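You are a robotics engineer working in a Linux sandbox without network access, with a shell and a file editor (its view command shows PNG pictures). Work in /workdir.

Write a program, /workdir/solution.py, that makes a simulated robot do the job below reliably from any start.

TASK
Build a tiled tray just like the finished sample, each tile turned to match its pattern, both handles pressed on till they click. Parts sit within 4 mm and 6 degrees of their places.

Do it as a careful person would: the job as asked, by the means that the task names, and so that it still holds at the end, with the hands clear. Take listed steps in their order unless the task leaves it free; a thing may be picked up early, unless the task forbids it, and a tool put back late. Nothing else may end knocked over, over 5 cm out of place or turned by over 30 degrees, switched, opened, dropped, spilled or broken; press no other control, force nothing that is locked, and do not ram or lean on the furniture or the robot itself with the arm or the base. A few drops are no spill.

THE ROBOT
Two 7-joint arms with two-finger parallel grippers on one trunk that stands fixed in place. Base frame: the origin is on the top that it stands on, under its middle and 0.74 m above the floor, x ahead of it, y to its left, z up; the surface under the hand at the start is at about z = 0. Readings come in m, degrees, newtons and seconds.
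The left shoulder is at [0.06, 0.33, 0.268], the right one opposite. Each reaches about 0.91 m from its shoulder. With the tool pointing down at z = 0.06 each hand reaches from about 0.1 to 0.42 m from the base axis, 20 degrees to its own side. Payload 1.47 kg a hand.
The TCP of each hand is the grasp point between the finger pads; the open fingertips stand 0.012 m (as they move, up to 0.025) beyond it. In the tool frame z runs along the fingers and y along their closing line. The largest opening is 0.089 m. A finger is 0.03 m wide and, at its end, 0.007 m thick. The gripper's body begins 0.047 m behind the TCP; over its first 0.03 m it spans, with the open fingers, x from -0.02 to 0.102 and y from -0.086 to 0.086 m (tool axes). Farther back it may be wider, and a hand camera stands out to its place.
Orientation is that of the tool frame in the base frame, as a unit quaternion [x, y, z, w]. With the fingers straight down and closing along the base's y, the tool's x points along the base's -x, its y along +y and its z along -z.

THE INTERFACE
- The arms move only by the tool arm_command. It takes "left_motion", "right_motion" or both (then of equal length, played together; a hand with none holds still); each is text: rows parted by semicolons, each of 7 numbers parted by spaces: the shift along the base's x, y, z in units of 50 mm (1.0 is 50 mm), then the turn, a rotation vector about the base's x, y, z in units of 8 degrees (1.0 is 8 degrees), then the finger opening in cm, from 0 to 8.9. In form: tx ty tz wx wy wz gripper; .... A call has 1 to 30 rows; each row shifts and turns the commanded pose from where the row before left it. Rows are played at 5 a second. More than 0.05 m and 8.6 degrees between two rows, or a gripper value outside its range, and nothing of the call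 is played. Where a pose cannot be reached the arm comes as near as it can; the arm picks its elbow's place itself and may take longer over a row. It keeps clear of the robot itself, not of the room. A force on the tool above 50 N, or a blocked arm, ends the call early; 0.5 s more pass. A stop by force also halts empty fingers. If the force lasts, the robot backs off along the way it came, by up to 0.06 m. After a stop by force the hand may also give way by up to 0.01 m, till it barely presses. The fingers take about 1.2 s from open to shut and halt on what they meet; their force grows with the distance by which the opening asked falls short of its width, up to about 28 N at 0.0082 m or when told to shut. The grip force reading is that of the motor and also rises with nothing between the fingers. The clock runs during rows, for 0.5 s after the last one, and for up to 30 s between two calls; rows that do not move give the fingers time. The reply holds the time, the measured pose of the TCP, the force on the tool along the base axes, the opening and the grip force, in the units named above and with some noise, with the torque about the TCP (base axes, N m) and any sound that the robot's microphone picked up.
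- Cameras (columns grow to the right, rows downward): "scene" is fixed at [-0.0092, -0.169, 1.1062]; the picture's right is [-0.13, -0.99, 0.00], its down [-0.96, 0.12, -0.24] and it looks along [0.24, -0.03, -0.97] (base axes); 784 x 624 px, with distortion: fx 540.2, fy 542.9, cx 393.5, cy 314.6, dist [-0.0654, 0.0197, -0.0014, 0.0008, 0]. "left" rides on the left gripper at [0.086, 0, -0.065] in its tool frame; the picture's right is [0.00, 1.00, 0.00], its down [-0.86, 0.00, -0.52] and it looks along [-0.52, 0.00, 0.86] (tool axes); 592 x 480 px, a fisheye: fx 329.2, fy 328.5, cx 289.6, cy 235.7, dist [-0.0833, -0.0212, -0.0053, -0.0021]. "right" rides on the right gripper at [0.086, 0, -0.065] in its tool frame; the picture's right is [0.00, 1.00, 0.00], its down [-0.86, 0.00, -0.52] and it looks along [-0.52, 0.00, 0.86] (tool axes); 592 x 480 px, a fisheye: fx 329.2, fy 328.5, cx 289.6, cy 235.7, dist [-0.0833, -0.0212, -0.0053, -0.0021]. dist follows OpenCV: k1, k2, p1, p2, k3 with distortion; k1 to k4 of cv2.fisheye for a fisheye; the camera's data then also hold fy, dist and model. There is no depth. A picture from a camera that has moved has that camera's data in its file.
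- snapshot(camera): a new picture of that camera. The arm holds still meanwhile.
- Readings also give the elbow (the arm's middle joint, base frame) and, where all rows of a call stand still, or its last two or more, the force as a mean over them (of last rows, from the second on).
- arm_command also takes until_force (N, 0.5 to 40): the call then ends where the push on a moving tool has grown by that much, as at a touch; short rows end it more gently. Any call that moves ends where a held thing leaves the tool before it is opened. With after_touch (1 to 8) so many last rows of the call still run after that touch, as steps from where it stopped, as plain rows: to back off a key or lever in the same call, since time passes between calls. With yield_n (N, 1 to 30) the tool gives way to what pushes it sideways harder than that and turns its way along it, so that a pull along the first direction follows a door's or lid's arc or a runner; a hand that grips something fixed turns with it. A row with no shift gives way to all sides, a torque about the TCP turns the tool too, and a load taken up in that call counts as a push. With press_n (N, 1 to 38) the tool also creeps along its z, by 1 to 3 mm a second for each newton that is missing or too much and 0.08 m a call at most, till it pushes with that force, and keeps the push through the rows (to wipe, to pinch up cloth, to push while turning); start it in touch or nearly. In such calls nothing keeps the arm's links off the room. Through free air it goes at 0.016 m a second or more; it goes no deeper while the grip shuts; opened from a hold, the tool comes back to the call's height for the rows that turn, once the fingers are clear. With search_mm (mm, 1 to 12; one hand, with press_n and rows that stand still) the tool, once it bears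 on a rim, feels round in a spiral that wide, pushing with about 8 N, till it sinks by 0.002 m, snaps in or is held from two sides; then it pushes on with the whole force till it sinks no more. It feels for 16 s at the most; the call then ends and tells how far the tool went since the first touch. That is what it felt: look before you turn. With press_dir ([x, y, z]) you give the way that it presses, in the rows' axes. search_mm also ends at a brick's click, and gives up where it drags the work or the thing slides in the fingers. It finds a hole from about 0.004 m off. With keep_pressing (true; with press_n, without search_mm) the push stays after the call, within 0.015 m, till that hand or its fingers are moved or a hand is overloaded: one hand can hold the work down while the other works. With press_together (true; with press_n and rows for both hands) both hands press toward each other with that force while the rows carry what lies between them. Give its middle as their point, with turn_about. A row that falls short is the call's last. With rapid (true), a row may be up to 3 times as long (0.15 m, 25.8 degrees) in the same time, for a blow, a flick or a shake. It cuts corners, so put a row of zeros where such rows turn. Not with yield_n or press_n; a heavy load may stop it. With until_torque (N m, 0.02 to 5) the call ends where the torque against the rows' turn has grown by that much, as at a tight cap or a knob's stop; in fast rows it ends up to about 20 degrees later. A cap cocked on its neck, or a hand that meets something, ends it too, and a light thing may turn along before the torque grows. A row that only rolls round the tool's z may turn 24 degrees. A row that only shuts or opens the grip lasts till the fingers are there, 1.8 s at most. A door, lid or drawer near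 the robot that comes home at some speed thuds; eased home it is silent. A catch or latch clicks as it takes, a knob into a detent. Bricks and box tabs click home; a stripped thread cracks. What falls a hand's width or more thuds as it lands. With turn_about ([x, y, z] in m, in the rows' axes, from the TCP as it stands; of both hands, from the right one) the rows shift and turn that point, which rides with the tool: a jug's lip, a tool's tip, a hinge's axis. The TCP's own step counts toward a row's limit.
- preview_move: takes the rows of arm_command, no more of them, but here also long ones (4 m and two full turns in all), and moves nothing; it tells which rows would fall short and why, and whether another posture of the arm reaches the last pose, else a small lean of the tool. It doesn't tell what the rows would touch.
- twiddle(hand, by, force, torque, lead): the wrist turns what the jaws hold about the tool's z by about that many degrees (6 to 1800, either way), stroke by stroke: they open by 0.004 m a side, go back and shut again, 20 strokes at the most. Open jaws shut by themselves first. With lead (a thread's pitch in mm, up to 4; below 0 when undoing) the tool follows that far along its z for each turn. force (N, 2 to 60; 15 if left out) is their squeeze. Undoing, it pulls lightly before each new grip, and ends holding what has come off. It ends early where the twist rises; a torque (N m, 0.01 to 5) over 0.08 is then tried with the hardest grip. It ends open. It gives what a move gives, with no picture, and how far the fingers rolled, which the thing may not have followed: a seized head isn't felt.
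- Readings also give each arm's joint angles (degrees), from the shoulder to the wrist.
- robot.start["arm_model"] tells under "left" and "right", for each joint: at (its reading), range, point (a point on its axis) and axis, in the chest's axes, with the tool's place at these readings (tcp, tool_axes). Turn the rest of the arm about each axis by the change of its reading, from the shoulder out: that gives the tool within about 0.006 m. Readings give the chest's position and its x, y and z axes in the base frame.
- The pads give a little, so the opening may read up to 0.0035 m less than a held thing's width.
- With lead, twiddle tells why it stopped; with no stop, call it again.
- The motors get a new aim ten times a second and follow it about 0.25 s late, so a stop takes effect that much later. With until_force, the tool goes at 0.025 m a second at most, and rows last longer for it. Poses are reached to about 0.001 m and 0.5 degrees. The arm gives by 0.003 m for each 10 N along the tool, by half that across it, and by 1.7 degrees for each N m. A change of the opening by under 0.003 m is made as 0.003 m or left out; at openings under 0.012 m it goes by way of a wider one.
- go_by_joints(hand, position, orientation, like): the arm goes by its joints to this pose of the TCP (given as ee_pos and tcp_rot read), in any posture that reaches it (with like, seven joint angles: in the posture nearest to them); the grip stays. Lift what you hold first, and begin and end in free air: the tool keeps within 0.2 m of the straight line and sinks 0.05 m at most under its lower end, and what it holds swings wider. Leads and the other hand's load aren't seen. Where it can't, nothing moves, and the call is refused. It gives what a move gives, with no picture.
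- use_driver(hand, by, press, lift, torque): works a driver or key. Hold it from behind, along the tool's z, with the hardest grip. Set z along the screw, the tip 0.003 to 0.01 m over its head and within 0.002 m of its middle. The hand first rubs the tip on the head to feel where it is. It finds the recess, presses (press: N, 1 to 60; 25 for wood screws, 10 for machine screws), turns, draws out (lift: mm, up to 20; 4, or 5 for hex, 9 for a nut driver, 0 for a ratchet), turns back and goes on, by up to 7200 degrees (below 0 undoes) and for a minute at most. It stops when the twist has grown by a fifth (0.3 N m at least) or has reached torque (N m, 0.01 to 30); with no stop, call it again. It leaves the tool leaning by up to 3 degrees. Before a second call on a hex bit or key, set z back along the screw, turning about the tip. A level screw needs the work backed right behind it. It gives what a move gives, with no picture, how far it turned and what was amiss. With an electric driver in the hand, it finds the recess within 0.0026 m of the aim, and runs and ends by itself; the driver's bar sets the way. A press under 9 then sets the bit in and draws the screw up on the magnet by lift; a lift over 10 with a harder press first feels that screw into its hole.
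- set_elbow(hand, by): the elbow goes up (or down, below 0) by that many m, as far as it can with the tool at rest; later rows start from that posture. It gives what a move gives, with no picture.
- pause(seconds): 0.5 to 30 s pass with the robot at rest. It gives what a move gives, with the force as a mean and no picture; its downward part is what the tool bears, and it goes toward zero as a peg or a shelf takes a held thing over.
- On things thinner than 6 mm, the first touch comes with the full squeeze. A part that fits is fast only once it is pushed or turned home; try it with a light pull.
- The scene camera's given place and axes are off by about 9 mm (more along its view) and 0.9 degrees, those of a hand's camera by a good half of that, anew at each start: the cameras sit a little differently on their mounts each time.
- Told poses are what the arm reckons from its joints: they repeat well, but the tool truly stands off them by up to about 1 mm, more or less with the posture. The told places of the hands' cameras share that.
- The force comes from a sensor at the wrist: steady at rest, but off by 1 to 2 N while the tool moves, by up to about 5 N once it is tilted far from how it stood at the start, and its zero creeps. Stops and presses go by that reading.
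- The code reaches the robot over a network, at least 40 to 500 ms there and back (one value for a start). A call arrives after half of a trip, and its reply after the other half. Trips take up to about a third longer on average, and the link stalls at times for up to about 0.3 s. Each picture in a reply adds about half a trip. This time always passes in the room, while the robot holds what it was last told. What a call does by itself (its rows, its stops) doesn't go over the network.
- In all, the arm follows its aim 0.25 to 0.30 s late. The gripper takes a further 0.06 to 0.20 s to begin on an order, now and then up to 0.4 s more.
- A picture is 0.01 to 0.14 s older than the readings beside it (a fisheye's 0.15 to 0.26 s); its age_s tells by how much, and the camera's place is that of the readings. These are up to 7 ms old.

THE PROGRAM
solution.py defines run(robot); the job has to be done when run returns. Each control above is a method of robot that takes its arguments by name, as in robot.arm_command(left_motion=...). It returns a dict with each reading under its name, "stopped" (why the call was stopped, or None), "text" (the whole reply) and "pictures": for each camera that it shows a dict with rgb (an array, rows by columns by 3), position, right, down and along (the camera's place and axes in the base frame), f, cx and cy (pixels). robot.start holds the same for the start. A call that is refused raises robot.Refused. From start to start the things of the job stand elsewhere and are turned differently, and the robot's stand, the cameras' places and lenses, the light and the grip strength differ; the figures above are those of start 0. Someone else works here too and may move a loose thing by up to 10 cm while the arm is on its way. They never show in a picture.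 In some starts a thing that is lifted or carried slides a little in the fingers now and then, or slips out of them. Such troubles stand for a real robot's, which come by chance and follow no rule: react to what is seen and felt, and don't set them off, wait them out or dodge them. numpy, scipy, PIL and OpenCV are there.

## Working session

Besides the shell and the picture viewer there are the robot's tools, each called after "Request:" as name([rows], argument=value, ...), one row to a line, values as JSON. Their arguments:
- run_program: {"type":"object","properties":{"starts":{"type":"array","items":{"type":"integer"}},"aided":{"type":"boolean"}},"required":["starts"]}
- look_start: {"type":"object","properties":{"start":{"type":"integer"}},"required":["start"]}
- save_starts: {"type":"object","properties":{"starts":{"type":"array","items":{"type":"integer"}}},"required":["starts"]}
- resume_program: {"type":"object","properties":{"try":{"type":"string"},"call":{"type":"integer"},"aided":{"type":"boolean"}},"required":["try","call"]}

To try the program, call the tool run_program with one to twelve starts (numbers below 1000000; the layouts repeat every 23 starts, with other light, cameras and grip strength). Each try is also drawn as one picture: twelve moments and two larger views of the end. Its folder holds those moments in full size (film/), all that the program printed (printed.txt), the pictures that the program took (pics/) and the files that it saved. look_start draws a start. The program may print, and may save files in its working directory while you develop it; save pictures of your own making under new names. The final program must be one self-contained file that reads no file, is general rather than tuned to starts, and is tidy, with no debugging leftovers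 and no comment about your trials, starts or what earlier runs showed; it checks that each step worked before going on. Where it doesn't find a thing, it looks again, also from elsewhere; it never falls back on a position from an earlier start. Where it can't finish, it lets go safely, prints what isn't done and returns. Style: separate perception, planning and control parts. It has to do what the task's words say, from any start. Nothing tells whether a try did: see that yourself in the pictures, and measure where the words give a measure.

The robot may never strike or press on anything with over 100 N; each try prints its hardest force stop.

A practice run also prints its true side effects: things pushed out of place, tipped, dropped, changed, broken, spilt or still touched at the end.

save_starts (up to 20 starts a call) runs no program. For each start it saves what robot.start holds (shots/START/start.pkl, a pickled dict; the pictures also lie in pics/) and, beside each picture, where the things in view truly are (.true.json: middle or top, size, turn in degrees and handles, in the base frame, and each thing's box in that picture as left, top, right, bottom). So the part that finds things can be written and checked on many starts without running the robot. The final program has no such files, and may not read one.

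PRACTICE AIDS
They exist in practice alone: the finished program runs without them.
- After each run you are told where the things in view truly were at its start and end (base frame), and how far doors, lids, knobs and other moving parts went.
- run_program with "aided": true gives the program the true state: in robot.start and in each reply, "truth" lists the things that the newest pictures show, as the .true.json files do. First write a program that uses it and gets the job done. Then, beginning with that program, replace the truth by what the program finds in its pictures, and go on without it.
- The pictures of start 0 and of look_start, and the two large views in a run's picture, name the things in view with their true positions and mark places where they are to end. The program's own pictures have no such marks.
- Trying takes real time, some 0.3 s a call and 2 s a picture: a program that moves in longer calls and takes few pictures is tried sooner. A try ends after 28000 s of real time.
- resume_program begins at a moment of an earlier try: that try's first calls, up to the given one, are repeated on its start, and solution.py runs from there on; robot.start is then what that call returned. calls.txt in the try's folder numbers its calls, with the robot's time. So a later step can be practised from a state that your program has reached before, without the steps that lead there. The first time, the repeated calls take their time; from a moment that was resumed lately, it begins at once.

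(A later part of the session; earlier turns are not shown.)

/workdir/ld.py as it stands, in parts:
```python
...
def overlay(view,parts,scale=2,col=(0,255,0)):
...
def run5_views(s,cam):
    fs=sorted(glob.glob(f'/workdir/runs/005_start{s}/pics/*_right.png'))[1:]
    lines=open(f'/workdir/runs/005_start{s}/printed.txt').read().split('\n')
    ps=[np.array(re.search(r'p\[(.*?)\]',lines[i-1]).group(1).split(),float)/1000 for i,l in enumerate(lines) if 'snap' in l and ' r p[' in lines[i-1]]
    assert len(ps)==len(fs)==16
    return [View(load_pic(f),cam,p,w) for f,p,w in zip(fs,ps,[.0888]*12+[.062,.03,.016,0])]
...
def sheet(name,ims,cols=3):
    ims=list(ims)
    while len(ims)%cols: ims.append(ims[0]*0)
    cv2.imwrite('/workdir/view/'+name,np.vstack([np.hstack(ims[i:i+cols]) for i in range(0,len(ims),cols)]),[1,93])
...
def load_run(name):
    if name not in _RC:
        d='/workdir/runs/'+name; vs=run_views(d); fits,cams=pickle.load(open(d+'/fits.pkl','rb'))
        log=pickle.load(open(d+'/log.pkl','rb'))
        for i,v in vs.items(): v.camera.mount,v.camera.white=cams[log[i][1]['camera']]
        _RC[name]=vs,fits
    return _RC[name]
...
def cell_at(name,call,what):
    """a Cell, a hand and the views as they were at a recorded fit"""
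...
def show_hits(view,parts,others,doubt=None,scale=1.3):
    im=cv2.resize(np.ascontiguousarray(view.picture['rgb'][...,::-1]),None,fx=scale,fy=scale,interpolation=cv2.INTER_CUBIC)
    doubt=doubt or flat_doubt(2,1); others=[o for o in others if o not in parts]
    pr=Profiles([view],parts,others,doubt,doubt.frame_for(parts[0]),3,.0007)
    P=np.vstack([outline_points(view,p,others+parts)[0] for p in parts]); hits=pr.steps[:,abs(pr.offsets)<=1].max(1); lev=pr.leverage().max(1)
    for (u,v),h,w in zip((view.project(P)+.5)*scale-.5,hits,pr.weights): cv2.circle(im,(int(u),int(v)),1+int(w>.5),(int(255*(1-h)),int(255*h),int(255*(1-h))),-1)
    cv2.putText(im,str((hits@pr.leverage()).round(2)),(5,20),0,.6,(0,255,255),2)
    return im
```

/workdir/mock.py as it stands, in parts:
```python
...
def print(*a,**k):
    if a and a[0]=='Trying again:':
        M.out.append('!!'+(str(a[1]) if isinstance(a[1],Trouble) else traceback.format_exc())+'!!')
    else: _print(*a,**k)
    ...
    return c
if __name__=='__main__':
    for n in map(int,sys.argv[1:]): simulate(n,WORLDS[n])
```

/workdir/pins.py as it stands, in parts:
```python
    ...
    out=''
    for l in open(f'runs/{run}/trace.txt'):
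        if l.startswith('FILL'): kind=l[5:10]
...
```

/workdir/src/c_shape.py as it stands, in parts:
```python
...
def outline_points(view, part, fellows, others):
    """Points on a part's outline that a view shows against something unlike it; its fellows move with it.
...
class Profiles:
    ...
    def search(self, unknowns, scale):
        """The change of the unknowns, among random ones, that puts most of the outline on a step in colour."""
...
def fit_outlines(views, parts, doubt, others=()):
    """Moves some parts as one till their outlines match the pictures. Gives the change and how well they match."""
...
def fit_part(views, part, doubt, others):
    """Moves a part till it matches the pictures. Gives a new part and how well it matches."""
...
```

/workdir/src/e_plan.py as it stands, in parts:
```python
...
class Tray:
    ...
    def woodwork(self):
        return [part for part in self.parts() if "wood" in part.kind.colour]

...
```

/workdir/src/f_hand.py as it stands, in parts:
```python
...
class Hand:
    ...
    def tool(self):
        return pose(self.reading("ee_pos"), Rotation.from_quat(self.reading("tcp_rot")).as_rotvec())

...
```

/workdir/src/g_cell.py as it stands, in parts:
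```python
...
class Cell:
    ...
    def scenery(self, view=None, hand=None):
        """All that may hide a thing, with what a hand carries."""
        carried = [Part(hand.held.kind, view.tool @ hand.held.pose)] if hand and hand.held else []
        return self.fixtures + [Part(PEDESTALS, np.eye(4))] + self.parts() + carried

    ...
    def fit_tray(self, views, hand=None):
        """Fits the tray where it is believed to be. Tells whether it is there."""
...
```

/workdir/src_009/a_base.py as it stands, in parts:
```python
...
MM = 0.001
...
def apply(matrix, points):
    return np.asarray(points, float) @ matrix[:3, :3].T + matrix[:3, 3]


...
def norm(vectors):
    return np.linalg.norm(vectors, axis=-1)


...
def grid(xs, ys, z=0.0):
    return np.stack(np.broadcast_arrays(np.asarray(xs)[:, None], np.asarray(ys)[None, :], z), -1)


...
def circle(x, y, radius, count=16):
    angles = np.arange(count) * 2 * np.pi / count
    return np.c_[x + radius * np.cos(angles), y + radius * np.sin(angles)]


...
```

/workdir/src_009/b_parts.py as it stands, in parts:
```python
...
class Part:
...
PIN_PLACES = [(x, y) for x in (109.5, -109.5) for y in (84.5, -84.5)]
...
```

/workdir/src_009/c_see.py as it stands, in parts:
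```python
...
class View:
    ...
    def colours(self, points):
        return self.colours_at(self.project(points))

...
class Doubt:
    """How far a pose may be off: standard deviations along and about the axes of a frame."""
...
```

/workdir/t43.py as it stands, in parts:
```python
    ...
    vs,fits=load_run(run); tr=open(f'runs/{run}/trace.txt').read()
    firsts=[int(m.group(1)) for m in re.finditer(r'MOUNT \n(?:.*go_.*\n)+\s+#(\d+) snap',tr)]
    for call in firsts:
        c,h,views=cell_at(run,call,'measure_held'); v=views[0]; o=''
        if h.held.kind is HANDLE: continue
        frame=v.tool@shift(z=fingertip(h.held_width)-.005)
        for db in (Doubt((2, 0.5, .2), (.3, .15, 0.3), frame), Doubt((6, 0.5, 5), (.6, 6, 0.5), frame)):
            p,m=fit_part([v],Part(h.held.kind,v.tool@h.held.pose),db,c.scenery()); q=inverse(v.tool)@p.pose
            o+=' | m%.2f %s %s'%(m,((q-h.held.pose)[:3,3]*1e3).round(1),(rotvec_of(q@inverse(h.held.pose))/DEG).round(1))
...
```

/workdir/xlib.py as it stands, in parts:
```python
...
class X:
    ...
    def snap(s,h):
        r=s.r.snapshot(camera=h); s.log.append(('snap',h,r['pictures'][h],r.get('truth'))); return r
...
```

```bash
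cd /workdir && python mkworld.py 2>&1 | tail -3 | cut -c1-200; grep calibrate runs/010_start{2,3,12,11}/trace.txt; sed -n '/#80 t/,/#112 /p' runs/010_start12/trace.txt | cut -c1-170
```

```text
20 20 ry -0.16 t(0.42,-0.41,-85)r37 l(0.41,-0.63,3)r46 l(0.24,-0.51,77)r25 s(0.45,-0.72,12)r55 s(0.11,-0.48,-65)r16 h(0.41,-0.82,10)r61 h(0.36,-0.87,2)r62
21 20 ry 0.35 t(0.25,0.08,31)r45 l(0.49,-0.44,2)r44 l(0.24,-0.12,-2)r27 s(0.45,0.01,-69)r52 s(0.45,-0.17,-4)r42 h(0.37,-0.40,4)r32 h_(0.35,-0.32,-13)r29
22 20 ry -0.06 t(0.31,-0.34,87)r25 l(0.12,-0.51,-69)r19 l(0.40,-0.52,-6)r39 s(0.29,-0.59,2)r34 s(0.32,-0.68,-0)r44 h(0.25,-0.72,3)r44 h_(0.28,-0.82,-47)r54
runs/010_start2/trace.txt:       calibrate <calibrate True [ 0.9   4.43 12.22] [ 5.34  8.65 -6.99]
runs/010_start3/trace.txt:       calibrate <calibrate True [-1.79 -2.86  5.31] [ 1.36  9.68 -0.37]
runs/010_start12/trace.txt:       calibrate <calibrate True [-3.06  3.08  4.92] [ 3.4  -6.42  1.41]
runs/010_start11/trace.txt:       calibrate <calibrate True [ 1.94 -6.08  4.02] [ 1.53  4.4  -8.96]
   #80 t136 arm r p[ 472.  -509.7   31. ] q[-12  17 -11 133   6  30 106] F[0.1, 0.2, 0.5] w16.0/25   
   #81 t137 arm r p[ 471.6 -509.9   86.2] q[-11   9 -13 132   3  39 108] F[-0.3, 0.0, 0.3] w16.0/25   
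MOUNT 
   #82 t140 go_ r p[ 405.2 -128.4  129.9] q[ 17  -5  14 140   1  45  98] F[0.1, 0.1, 0.1] w16.0/25 offlike 7  
   #83 t141 go_ r p[405.9  55.4  93.7] q[ 35  19  14 116  -6  45  96] F[0.1, 0.0, 0.1] w16.0/25 offlike 0  
   #84 snap 25
       fit_part <measure_held m1.00 moved [-0.24  0.15  2.33] [ 0.16 -0.2  -0.04]
       fit_part <measure_held m1.00 moved [-0.57 -0.    0.18] [ 0.04 -0.18  0.05]
   #85 t143 arm r p[355.2  11.3  93.5] q[ 34   8  15 131  -3  41  95] F[0.1, 0.2, -0.1] w16.0/25   
   #86 snap 26
       fit_outlines <fit_tray m0.97 moved [-0.16  0.18 -0.72] 0.23
   #87 t144 arm r p[381.7  30.7  68.8] q[ 35  17  14 125  -6  39  96] F[0.3, 0.1, -0.2] w16.0/25   
   #88 t148 arm r p[381.   30.2  54.7] q[ 35  18  13 125  -7  37  97] F[0.1, -0.1, -0.1] w16.0/25 {'until_force': 2.5}  
       feel <slip_on_pins [-0.35 -0.08  0.76] [ 0.03  0.13 -0.05]
   #89 t150 arm r p[381.1  31.   41.5] q[ 36  20  13 125  -8  35  97] F[0.0, -0.2, 1.0] w16.0/25 {'until_force': 5} stopped in row 6 (right hand): TOUCH 
       feel <slip_on_pins [-0.25  0.72  2.56] [ 0.03  0.13 -0.05]
   #90 t152 arm r p[381.1  31.   41.5] q[ 36  20  13 125  -8  35  97] F[0.1, 0.2, 0.4] w22.0/0   
   #91 t153 arm r p[380.8  30.6  96.5] q[ 35  13  14 124  -5  43  95] F[0.1, 0.2, 0.1] w22.0/0   
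FILL short rail [-109.5    0. ] cpu 30
PICK right short rail [ 302.73 -360.8     9.24] y1.31 t0.0 cost 1.8 tilt 0 roll 0 along -1 open 28
   #92 t155 arm r p[380.9  30.5  96.1] q[ 35  14  14 124  -5  43  95] F[0.3, 0.2, 0.4] w28.1/0   
   #93 t158 go_ r p[ 303.  -360.5   85.6] q[ -4 -32  -5 172  -4  40  -6] F[0.3, 0.2, 0.4] w28.1/0 offlike 0  
   #94 snap 27
       fit_loose <pick m1.00 short rail [ 303.29 -360.12    9.56] y1.34 t0.0 moved [0.56 0.67 0.32]
   #95 t160 arm r p[ 303.6 -359.5   52.8] q[ -3 -24  -5 174  -4  30  -6] F[0.0, -0.1, 0.6] w28.1/0   
   #96 t161 arm r p[ 303.9 -359.7   31. ] q[ -3 -17  -5 174  -4  23  -6] F[0.2, 0.4, 0.4] w28.1/0 {'until_force': 4}  
       feel <come_down [ 0.11  0.41 -0.25] [-0.12 -0.01  0.03]
   #97 t163 arm r p[ 303.9 -359.7   30.9] q[ -3 -17  -5 174  -4  23  -6] F[0.1, 0.1, 0.5] w16.0/25   
   #98 t164 arm r p[ 303.7 -359.3   86.1] q[ -3 -32  -4 172  -4  40  -6] F[0.1, 0.0, 0.0] w16.0/25   
MOUNT 
   #99 t167 go_ r p[ 206.4 -153.7   93.4] q[ 46 -39   6 174   5  45 -90] F[0.2, -0.1, 0.0] w16.0/25 offlike 0  
   #100 snap 28
       fit_part <measure_held m1.00 moved [-0.54  0.17 -0.25] [ 0.31 -0.1   0.11]
       fit_part <measure_held m1.00 moved [-0.51  0.23 -0.02] [0.01 0.02 0.1 ]
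   #101 t168 arm r p[ 257.8 -109.5   93.7] q[ 43 -20   5 162   3  38 -90] F[0.0, 0.0, -0.1] w16.0/25   
   #102 snap 29
       fit_outlines <fit_tray m0.88 moved [ 1.23 -0.3  -0.24] 0.08
   #103 t169 arm r p[ 231.1 -128.8   69.3] q[ 45 -23   6 169   4  34 -90] F[0.3, 0.1, -0.1] w16.0/25   
   #104 t173 arm r p[ 231.9 -128.5   59.6] q[ 45 -20   6 169   4  31 -90] F[-0.1, 0.3, 1.3] w16.0/24 {'until_force': 2.5} stopped in row 13 (right hand): TOUCH 
       feel <slip_on_pins [0.36 0.42 5.42] [-0.26 -0.02  0.19]
   #105 t174 arm r p[ 231.1 -129.    86. ] q[ 45 -27   5 168   4  39 -90] F[0.2, 0.1, 0.0] w16.0/25   
   #106 t175 arm r p[ 206.8 -153.4   93.5] q[ 46 -39   6 174   5  45 -90] F[0.1, 0.4, 0.1] w16.0/25   
   #107 snap 30
       fit_part <measure_held m1.00 moved [0.01 0.02 0.09] [ 0.03 -0.   -0.1 ]
       fit_part <measure_held m1.00 moved [ 0.   -0.    0.02] [ 0.   -0.02 -0.08]
   #108 t176 arm r p[ 257.5 -109.4   93.5] q[ 44 -20   5 162   3  38 -90] F[0.1, 0.0, -0.2] w16.0/25   
   #109 snap 31
       fit_outlines <fit_tray m0.89 moved [-0.05  0.16 -0.42] 0.05
   #110 t178 arm r p[ 231.6 -128.6   69.4] q[ 45 -23   6 169   4  34 -90] F[0.0, 0.2, 0.3] w16.0/25   
   #111 t181 arm r p[ 231.4 -128.4   59.1] q[ 45 -20   6 170   4  31 -90] F[-0.5, -0.1, 1.0] w16.0/25 {'until_force': 2.5} stopped in row 13 (right hand): TOUCH 
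       feel <slip_on_pins [-0.17  0.42  5.05] [-0.06 -0.14 -0.29]
   #112 t182 arm r p[ 231.4 -128.8   86. ] q[ 45 -27   5 168   4  38 -90] F[0.3, 0.4, 0.0] w16.0/25   
```

```bash
cd /workdir && python - <<'EOF'
s=open('ld.py').read()
s=s.replace("outline_points(view,p,others+parts)[0]","outline_points(view,p,parts,others)[0]")
open('ld.py','w').write(s)
EOF
cat > t44.py <<'EOF'
exec(open('/workdir/ld.py').read())
ims=[]
for a in sys.argv[1:]:
    run,call=a.split(':'); c,h,views=cell_at(run,int(call),'fit_tray'); c.fit_tray(views,h); v=views[0]
    held=[Part(h.held.kind,v.tool@h.held.pose)] if h.held else []
    im=overlay(v,c.tray.woodwork(),1.6); im2=show_hits(v,c.tray.woodwork(),c.scenery(v,h),scale=1.6)
    ims+=[im[:560],im2[:560]]
sheet('a.jpg',ims,2)
EOF
python t44.py 010_start12:102 010_start3:114 2>&1 | tail -3; grep -n "snap\|FILL\|fit_outl" runs/010_start3/trace.txt | sed -n '/FILL short/,$p' | head -16
```

```text
                                     ~~~~~~~^^^^^^^^^^^^^^^^^^^^^^^^^^
  File "<string>", line 81, in cell_at
IndexError: list index out of range
144:FILL short rail [109.5   0. ] cpu 28
148:   #91 snap 28
157:   #97 snap 29
161:   #99 snap 30
162:       fit_outlines <fit_tray m0.94 moved [ 0.43  0.02 -0.3 ] 0.02
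170:FILL short rail [-109.5    0. ] cpu 29
174:   #107 snap 31
183:   #113 snap 32
187:   #115 snap 33
188:       fit_outlines <fit_tray m0.94 moved [-1.07  0.19 -0.42] -0.10
194:   #120 snap 34
198:   #122 snap 35
199:       fit_outlines <fit_tray m0.94 moved [-0.36 -0.   -0.38] 0.11
205:   #127 snap 36
209:   #129 snap 37
210:       fit_outlines <fit_tray m0.95 moved [ 0.17  0.01 -0.46] -0.00
```

```bash
cd /workdir && python t44.py 010_start12:102 010_start3:115 2>&1 | tail -3
```

```text
(no output)
```

View /workdir/view/a.jpg

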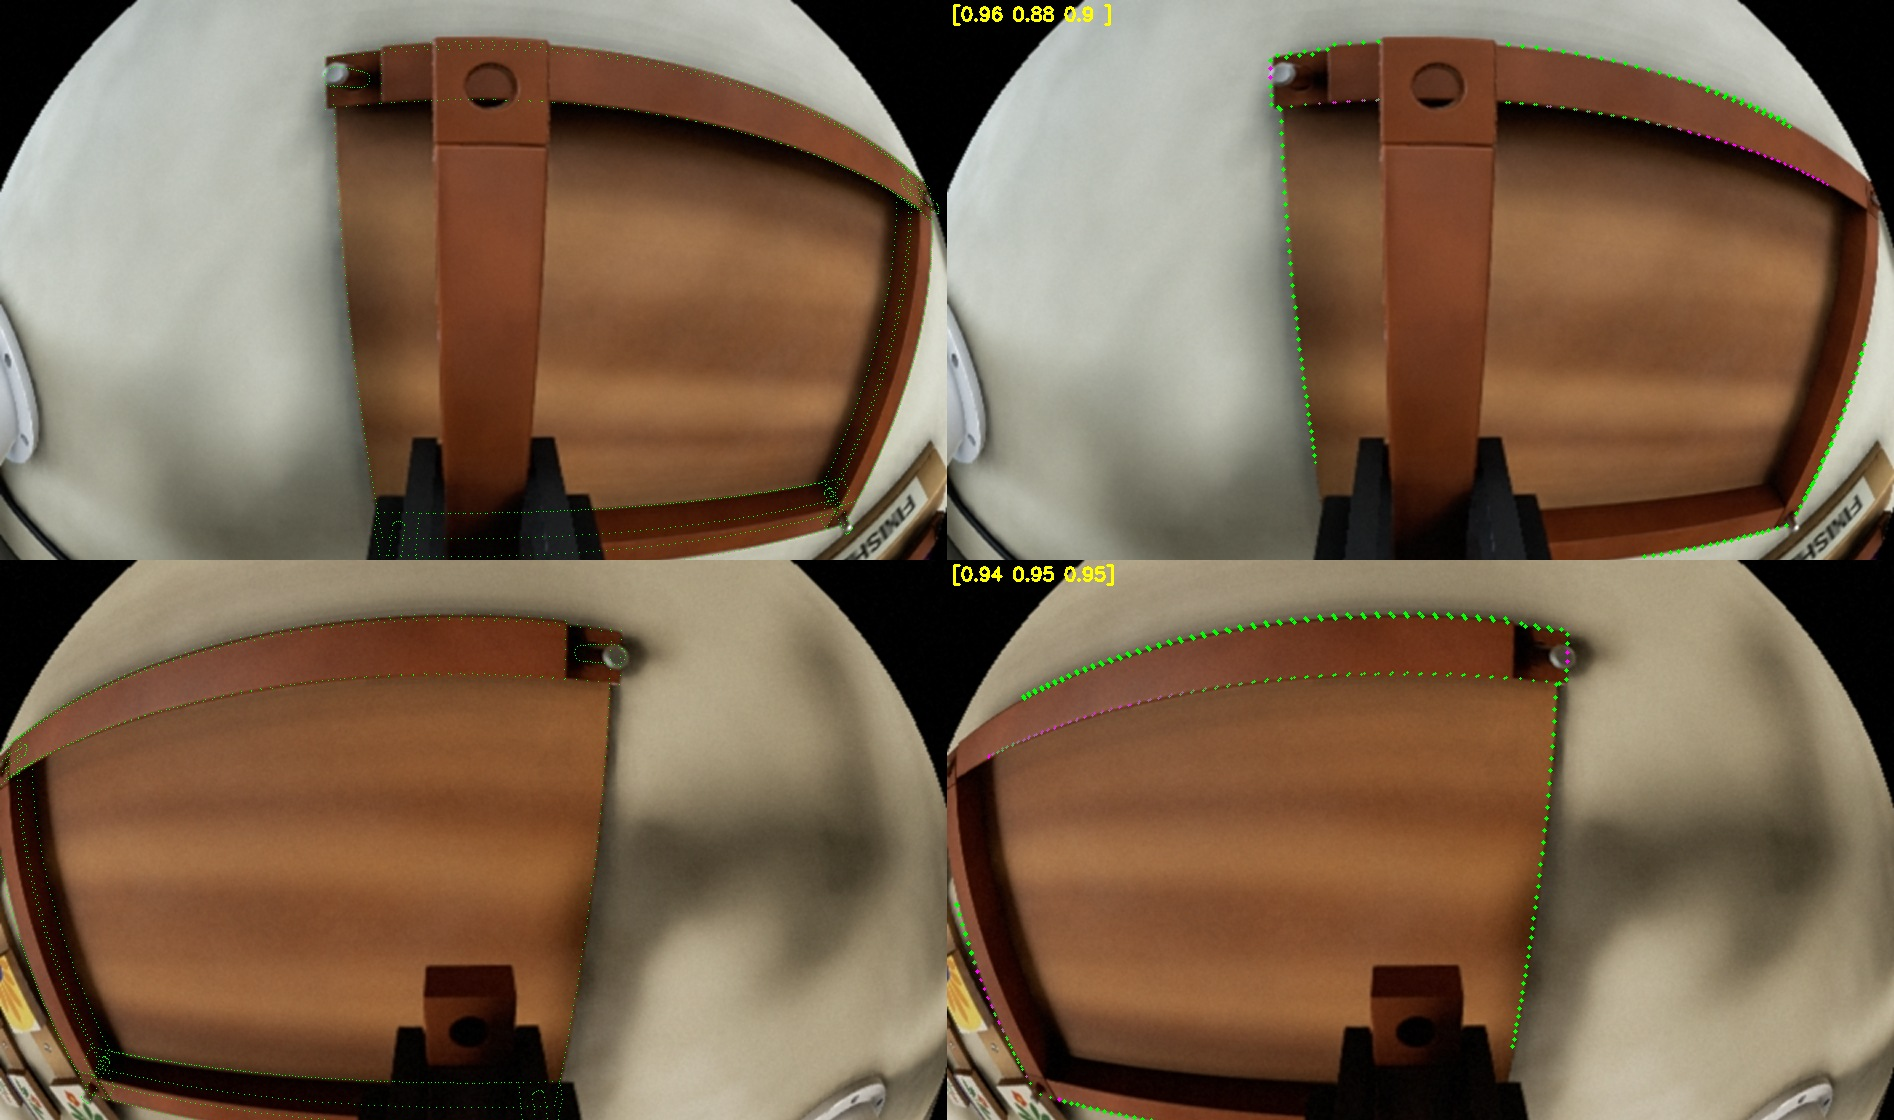

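```bash
cd /workdir && sed -n '/#88 t/,/#104 /p' runs/010_start2/trace.txt | cut -c1-170; grep -B14 -m1 "#88 t" runs/010_start2/trace.txt | grep "PICK\|fit_loose"; python t44.py 010_start2:95 010_start2:102 2>&1 | tail -3
```

```text
   #88 t161 arm r p[ 393.3 -294.    54. ] q[  6  -5   0 156   0  28   7] F[0.0, 0.2, 0.2] w28.0/0   
   #89 t163 arm r p[ 393.3 -293.8   31.4] q[  6   0   0 157   0  24   7] F[0.1, 0.0, 0.0] w28.0/0 {'until_force': 4}  
       feel <come_down [-0.13 -0.39 -0.29] [-0.13 -0.12  0.26]
   #90 t164 arm r p[ 393.3 -293.8   31.5] q[  6   0   0 157   0  24   7] F[0.3, -0.2, 0.5] w16.0/25   
   #91 t166 arm r p[ 393.4 -293.5   87. ] q[  6 -11   0 155   0  36   7] F[0.2, 0.0, -0.2] w16.0/25   
MOUNT 
   #92 t167 go_ r p[ 370.8 -145.2   94.2] q[ 18  -7  13 150   2  38  19] F[0.2, 0.1, -0.3] w16.0/25 offlike 5  
   #93 snap 31
       fit_part <measure_held m1.00 moved [ 0.18  0.32 -1.63] [-0.16 -1.53 -0.16]
       fit_part <measure_held m1.00 moved [-0.09  0.07  0.02] [-0.01 -0.07 -0.03]
   #94 t169 arm r p[353.5 -80.5  94.3] q[ 22  -3  19 145   2  38  29] F[0.1, -0.4, -0.2] w16.0/24   
   #95 snap 32
       fit_outlines <fit_tray m1.00 moved [-0.32  1.72 -0.42] 0.14
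   #96 t170 arm r p[ 365.5 -109.8   79. ] q[ 19  -2  16 147   1  35  25] F[0.1, 0.0, -0.2] w16.0/25   
   #97 t173 arm r p[ 365.5 -109.6   69.2] q[ 19  -1  16 148   1  33  25] F[0.1, 0.1, -0.2] w16.0/25 {'until_force': 2.5} stopped in row 11 (right hand): TOUCH 
       feel <slip_on_pins [ 0.32 -0.21  5.18] [ 0.19  0.27 -0.07]
   #98 t174 arm r p[ 365.6 -109.5   86.1] q[ 19  -3  16 147   2  36  24] F[0.2, -0.3, -0.4] w16.0/25   
   #99 t175 arm r p[ 371.4 -146.1   95. ] q[ 17  -8  14 150   3  38  18] F[0.1, 0.1, -0.3] w16.0/25   
   #100 snap 33
       fit_part <measure_held m1.00 moved [ 0.27  0.23 -1.34] [-0.17 -1.26 -0.15]
       fit_part <measure_held m1.00 moved [0.04 0.05 0.01] [ 0.01 -0.05 -0.06]
   #101 t177 arm r p[354.5 -80.3  94.4] q[ 21  -3  19 145   2  38  29] F[0.2, 0.0, -0.1] w16.0/25   
   #102 snap 34
       fit_outlines <fit_tray m1.00 moved [ 0.11  0.09 -0.77] 0.02
   #103 t178 arm r p[ 365.1 -109.    78.5] q[ 19  -2  17 147   1  35  25] F[0.1, -0.1, -0.1] w16.0/25   
   #104 t181 arm r p[ 365.8 -109.    69.9] q[ 19  -1  17 148   1  33  26] F[0.4, -0.5, 0.0] w16.0/25 {'until_force': 2.5} stopped in row 12 (right hand): TOUCH 
PICK right long rail [ 367.88 -292.66    9.72] y-0.63 t0.0 cost 0.8 tilt 0 roll 0 along -26 open 28
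       fit_loose <pick m0.99 long rail [ 367.92 -293.19   10.  ] y-0.49 t0.0 moved [ 0.04 -0.53  0.28]
```

View /workdir/view/a.jpg

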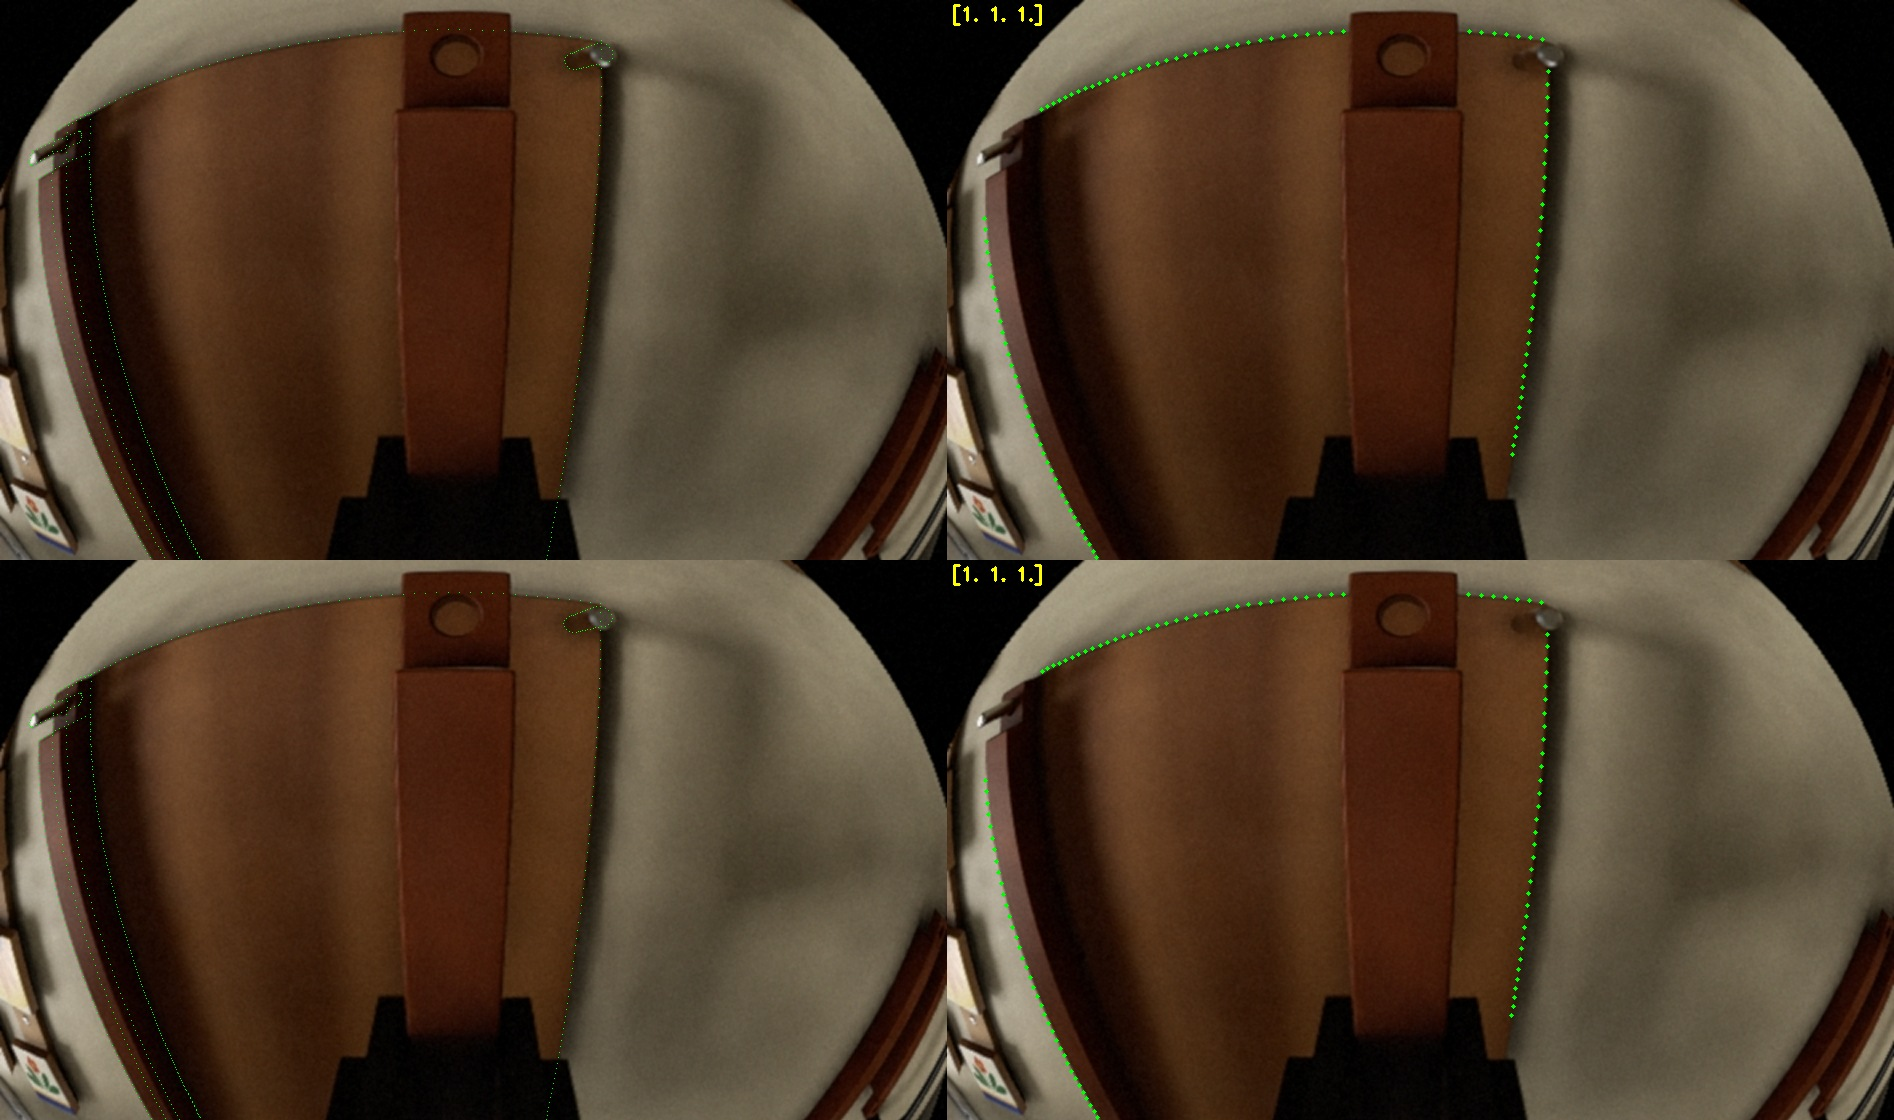

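```bash
cd /workdir && cat > t45.py <<'EOF'
exec(open('/workdir/ld.py').read())
def mounts(run):
    """first attempt of each mounting: (kind, slot xy, outward snap, inward snap, probes)"""
    tr=open(f'runs/{run}/trace.txt').read(); out=[]
    for blk in tr.split('FILL ')[1:]:
        m=re.search(r'MOUNT \n(?:.*go_.*\n)+\s+#(\d+) snap.*\n(?:.*fit_part.*\n)+(?:\s+#\d+ t.*\n\s+#(\d+) snap.*\n)?\s+fit_outlines',blk)
        if m and 'tile' not in blk[:12]: out.append((blk[:5],np.array(re.search(r'\[(.*?)\]',blk).group(1).split(),float)/1000,int(m.group(1)),int(m.group(2) or m.group(1)),[float(x.split()[2]) for x in re.findall(r'slip_on_pins \[(.*?)\]',blk)]))
    return out
def slot_pins(xy): return np.array([(x,y,31) for x,y in PIN_PLACES if (xy[0] and x*xy[0]>0) or (xy[1] and y*xy[1]>0)])*MM
if __name__=='__main__':
  ims=[]
  for run in sys.argv[1:]:
    vs,_=load_run(run)
    for kind,xy,a,b,probes in mounts(run):
        c,h,views=cell_at(run,b,'fit_tray'); c.fit_tray(views,h); v=views[0]; B=c.tray.bottom
        pins=apply(B.pose,slot_pins(xy)); pins=pins[np.argsort(norm(pins-v.eye))]
        ch,m=fit_outlines(views,[B],Doubt((1,1,.2),(.05,.05,.5)),c.scenery(v,h)); d=(apply(ch,pins)-pins)@v.tool[:3,:3]*1e3
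        print(run[4:],kind,a,b,'m%.2f'%m,'near',d[0,:2].round(1),'far',d[1,:2].round(1),len(probes),probes[:5])
        g=(np.arange(80)-39.5)*.25*MM
        for w in (vs[a],vs[b]):
            im=(np.clip(w.colours(pins[0]+grid(g,g)@(w.tool[:3,:3]*(1,1,0)).T)*.75,0,1)*255).astype(np.uint8)[...,::-1].copy()
            im=cv2.resize(im,None,fx=1.5,fy=1.5); cv2.circle(im,(60,60),15,(0,255,0),1); cv2.putText(im,'%s:%d'%(run[9:],a),(1,10),0,.35,(0,255,255),1); ims.append(im)
  sheet('a.jpg',ims,12)
EOF
python t45.py 010_start{1,2,3,4,5,11,12}
```

```text
bash:  4919 Killed                     python t45.py 010_start{1,2,3,4,5,11,12}
```

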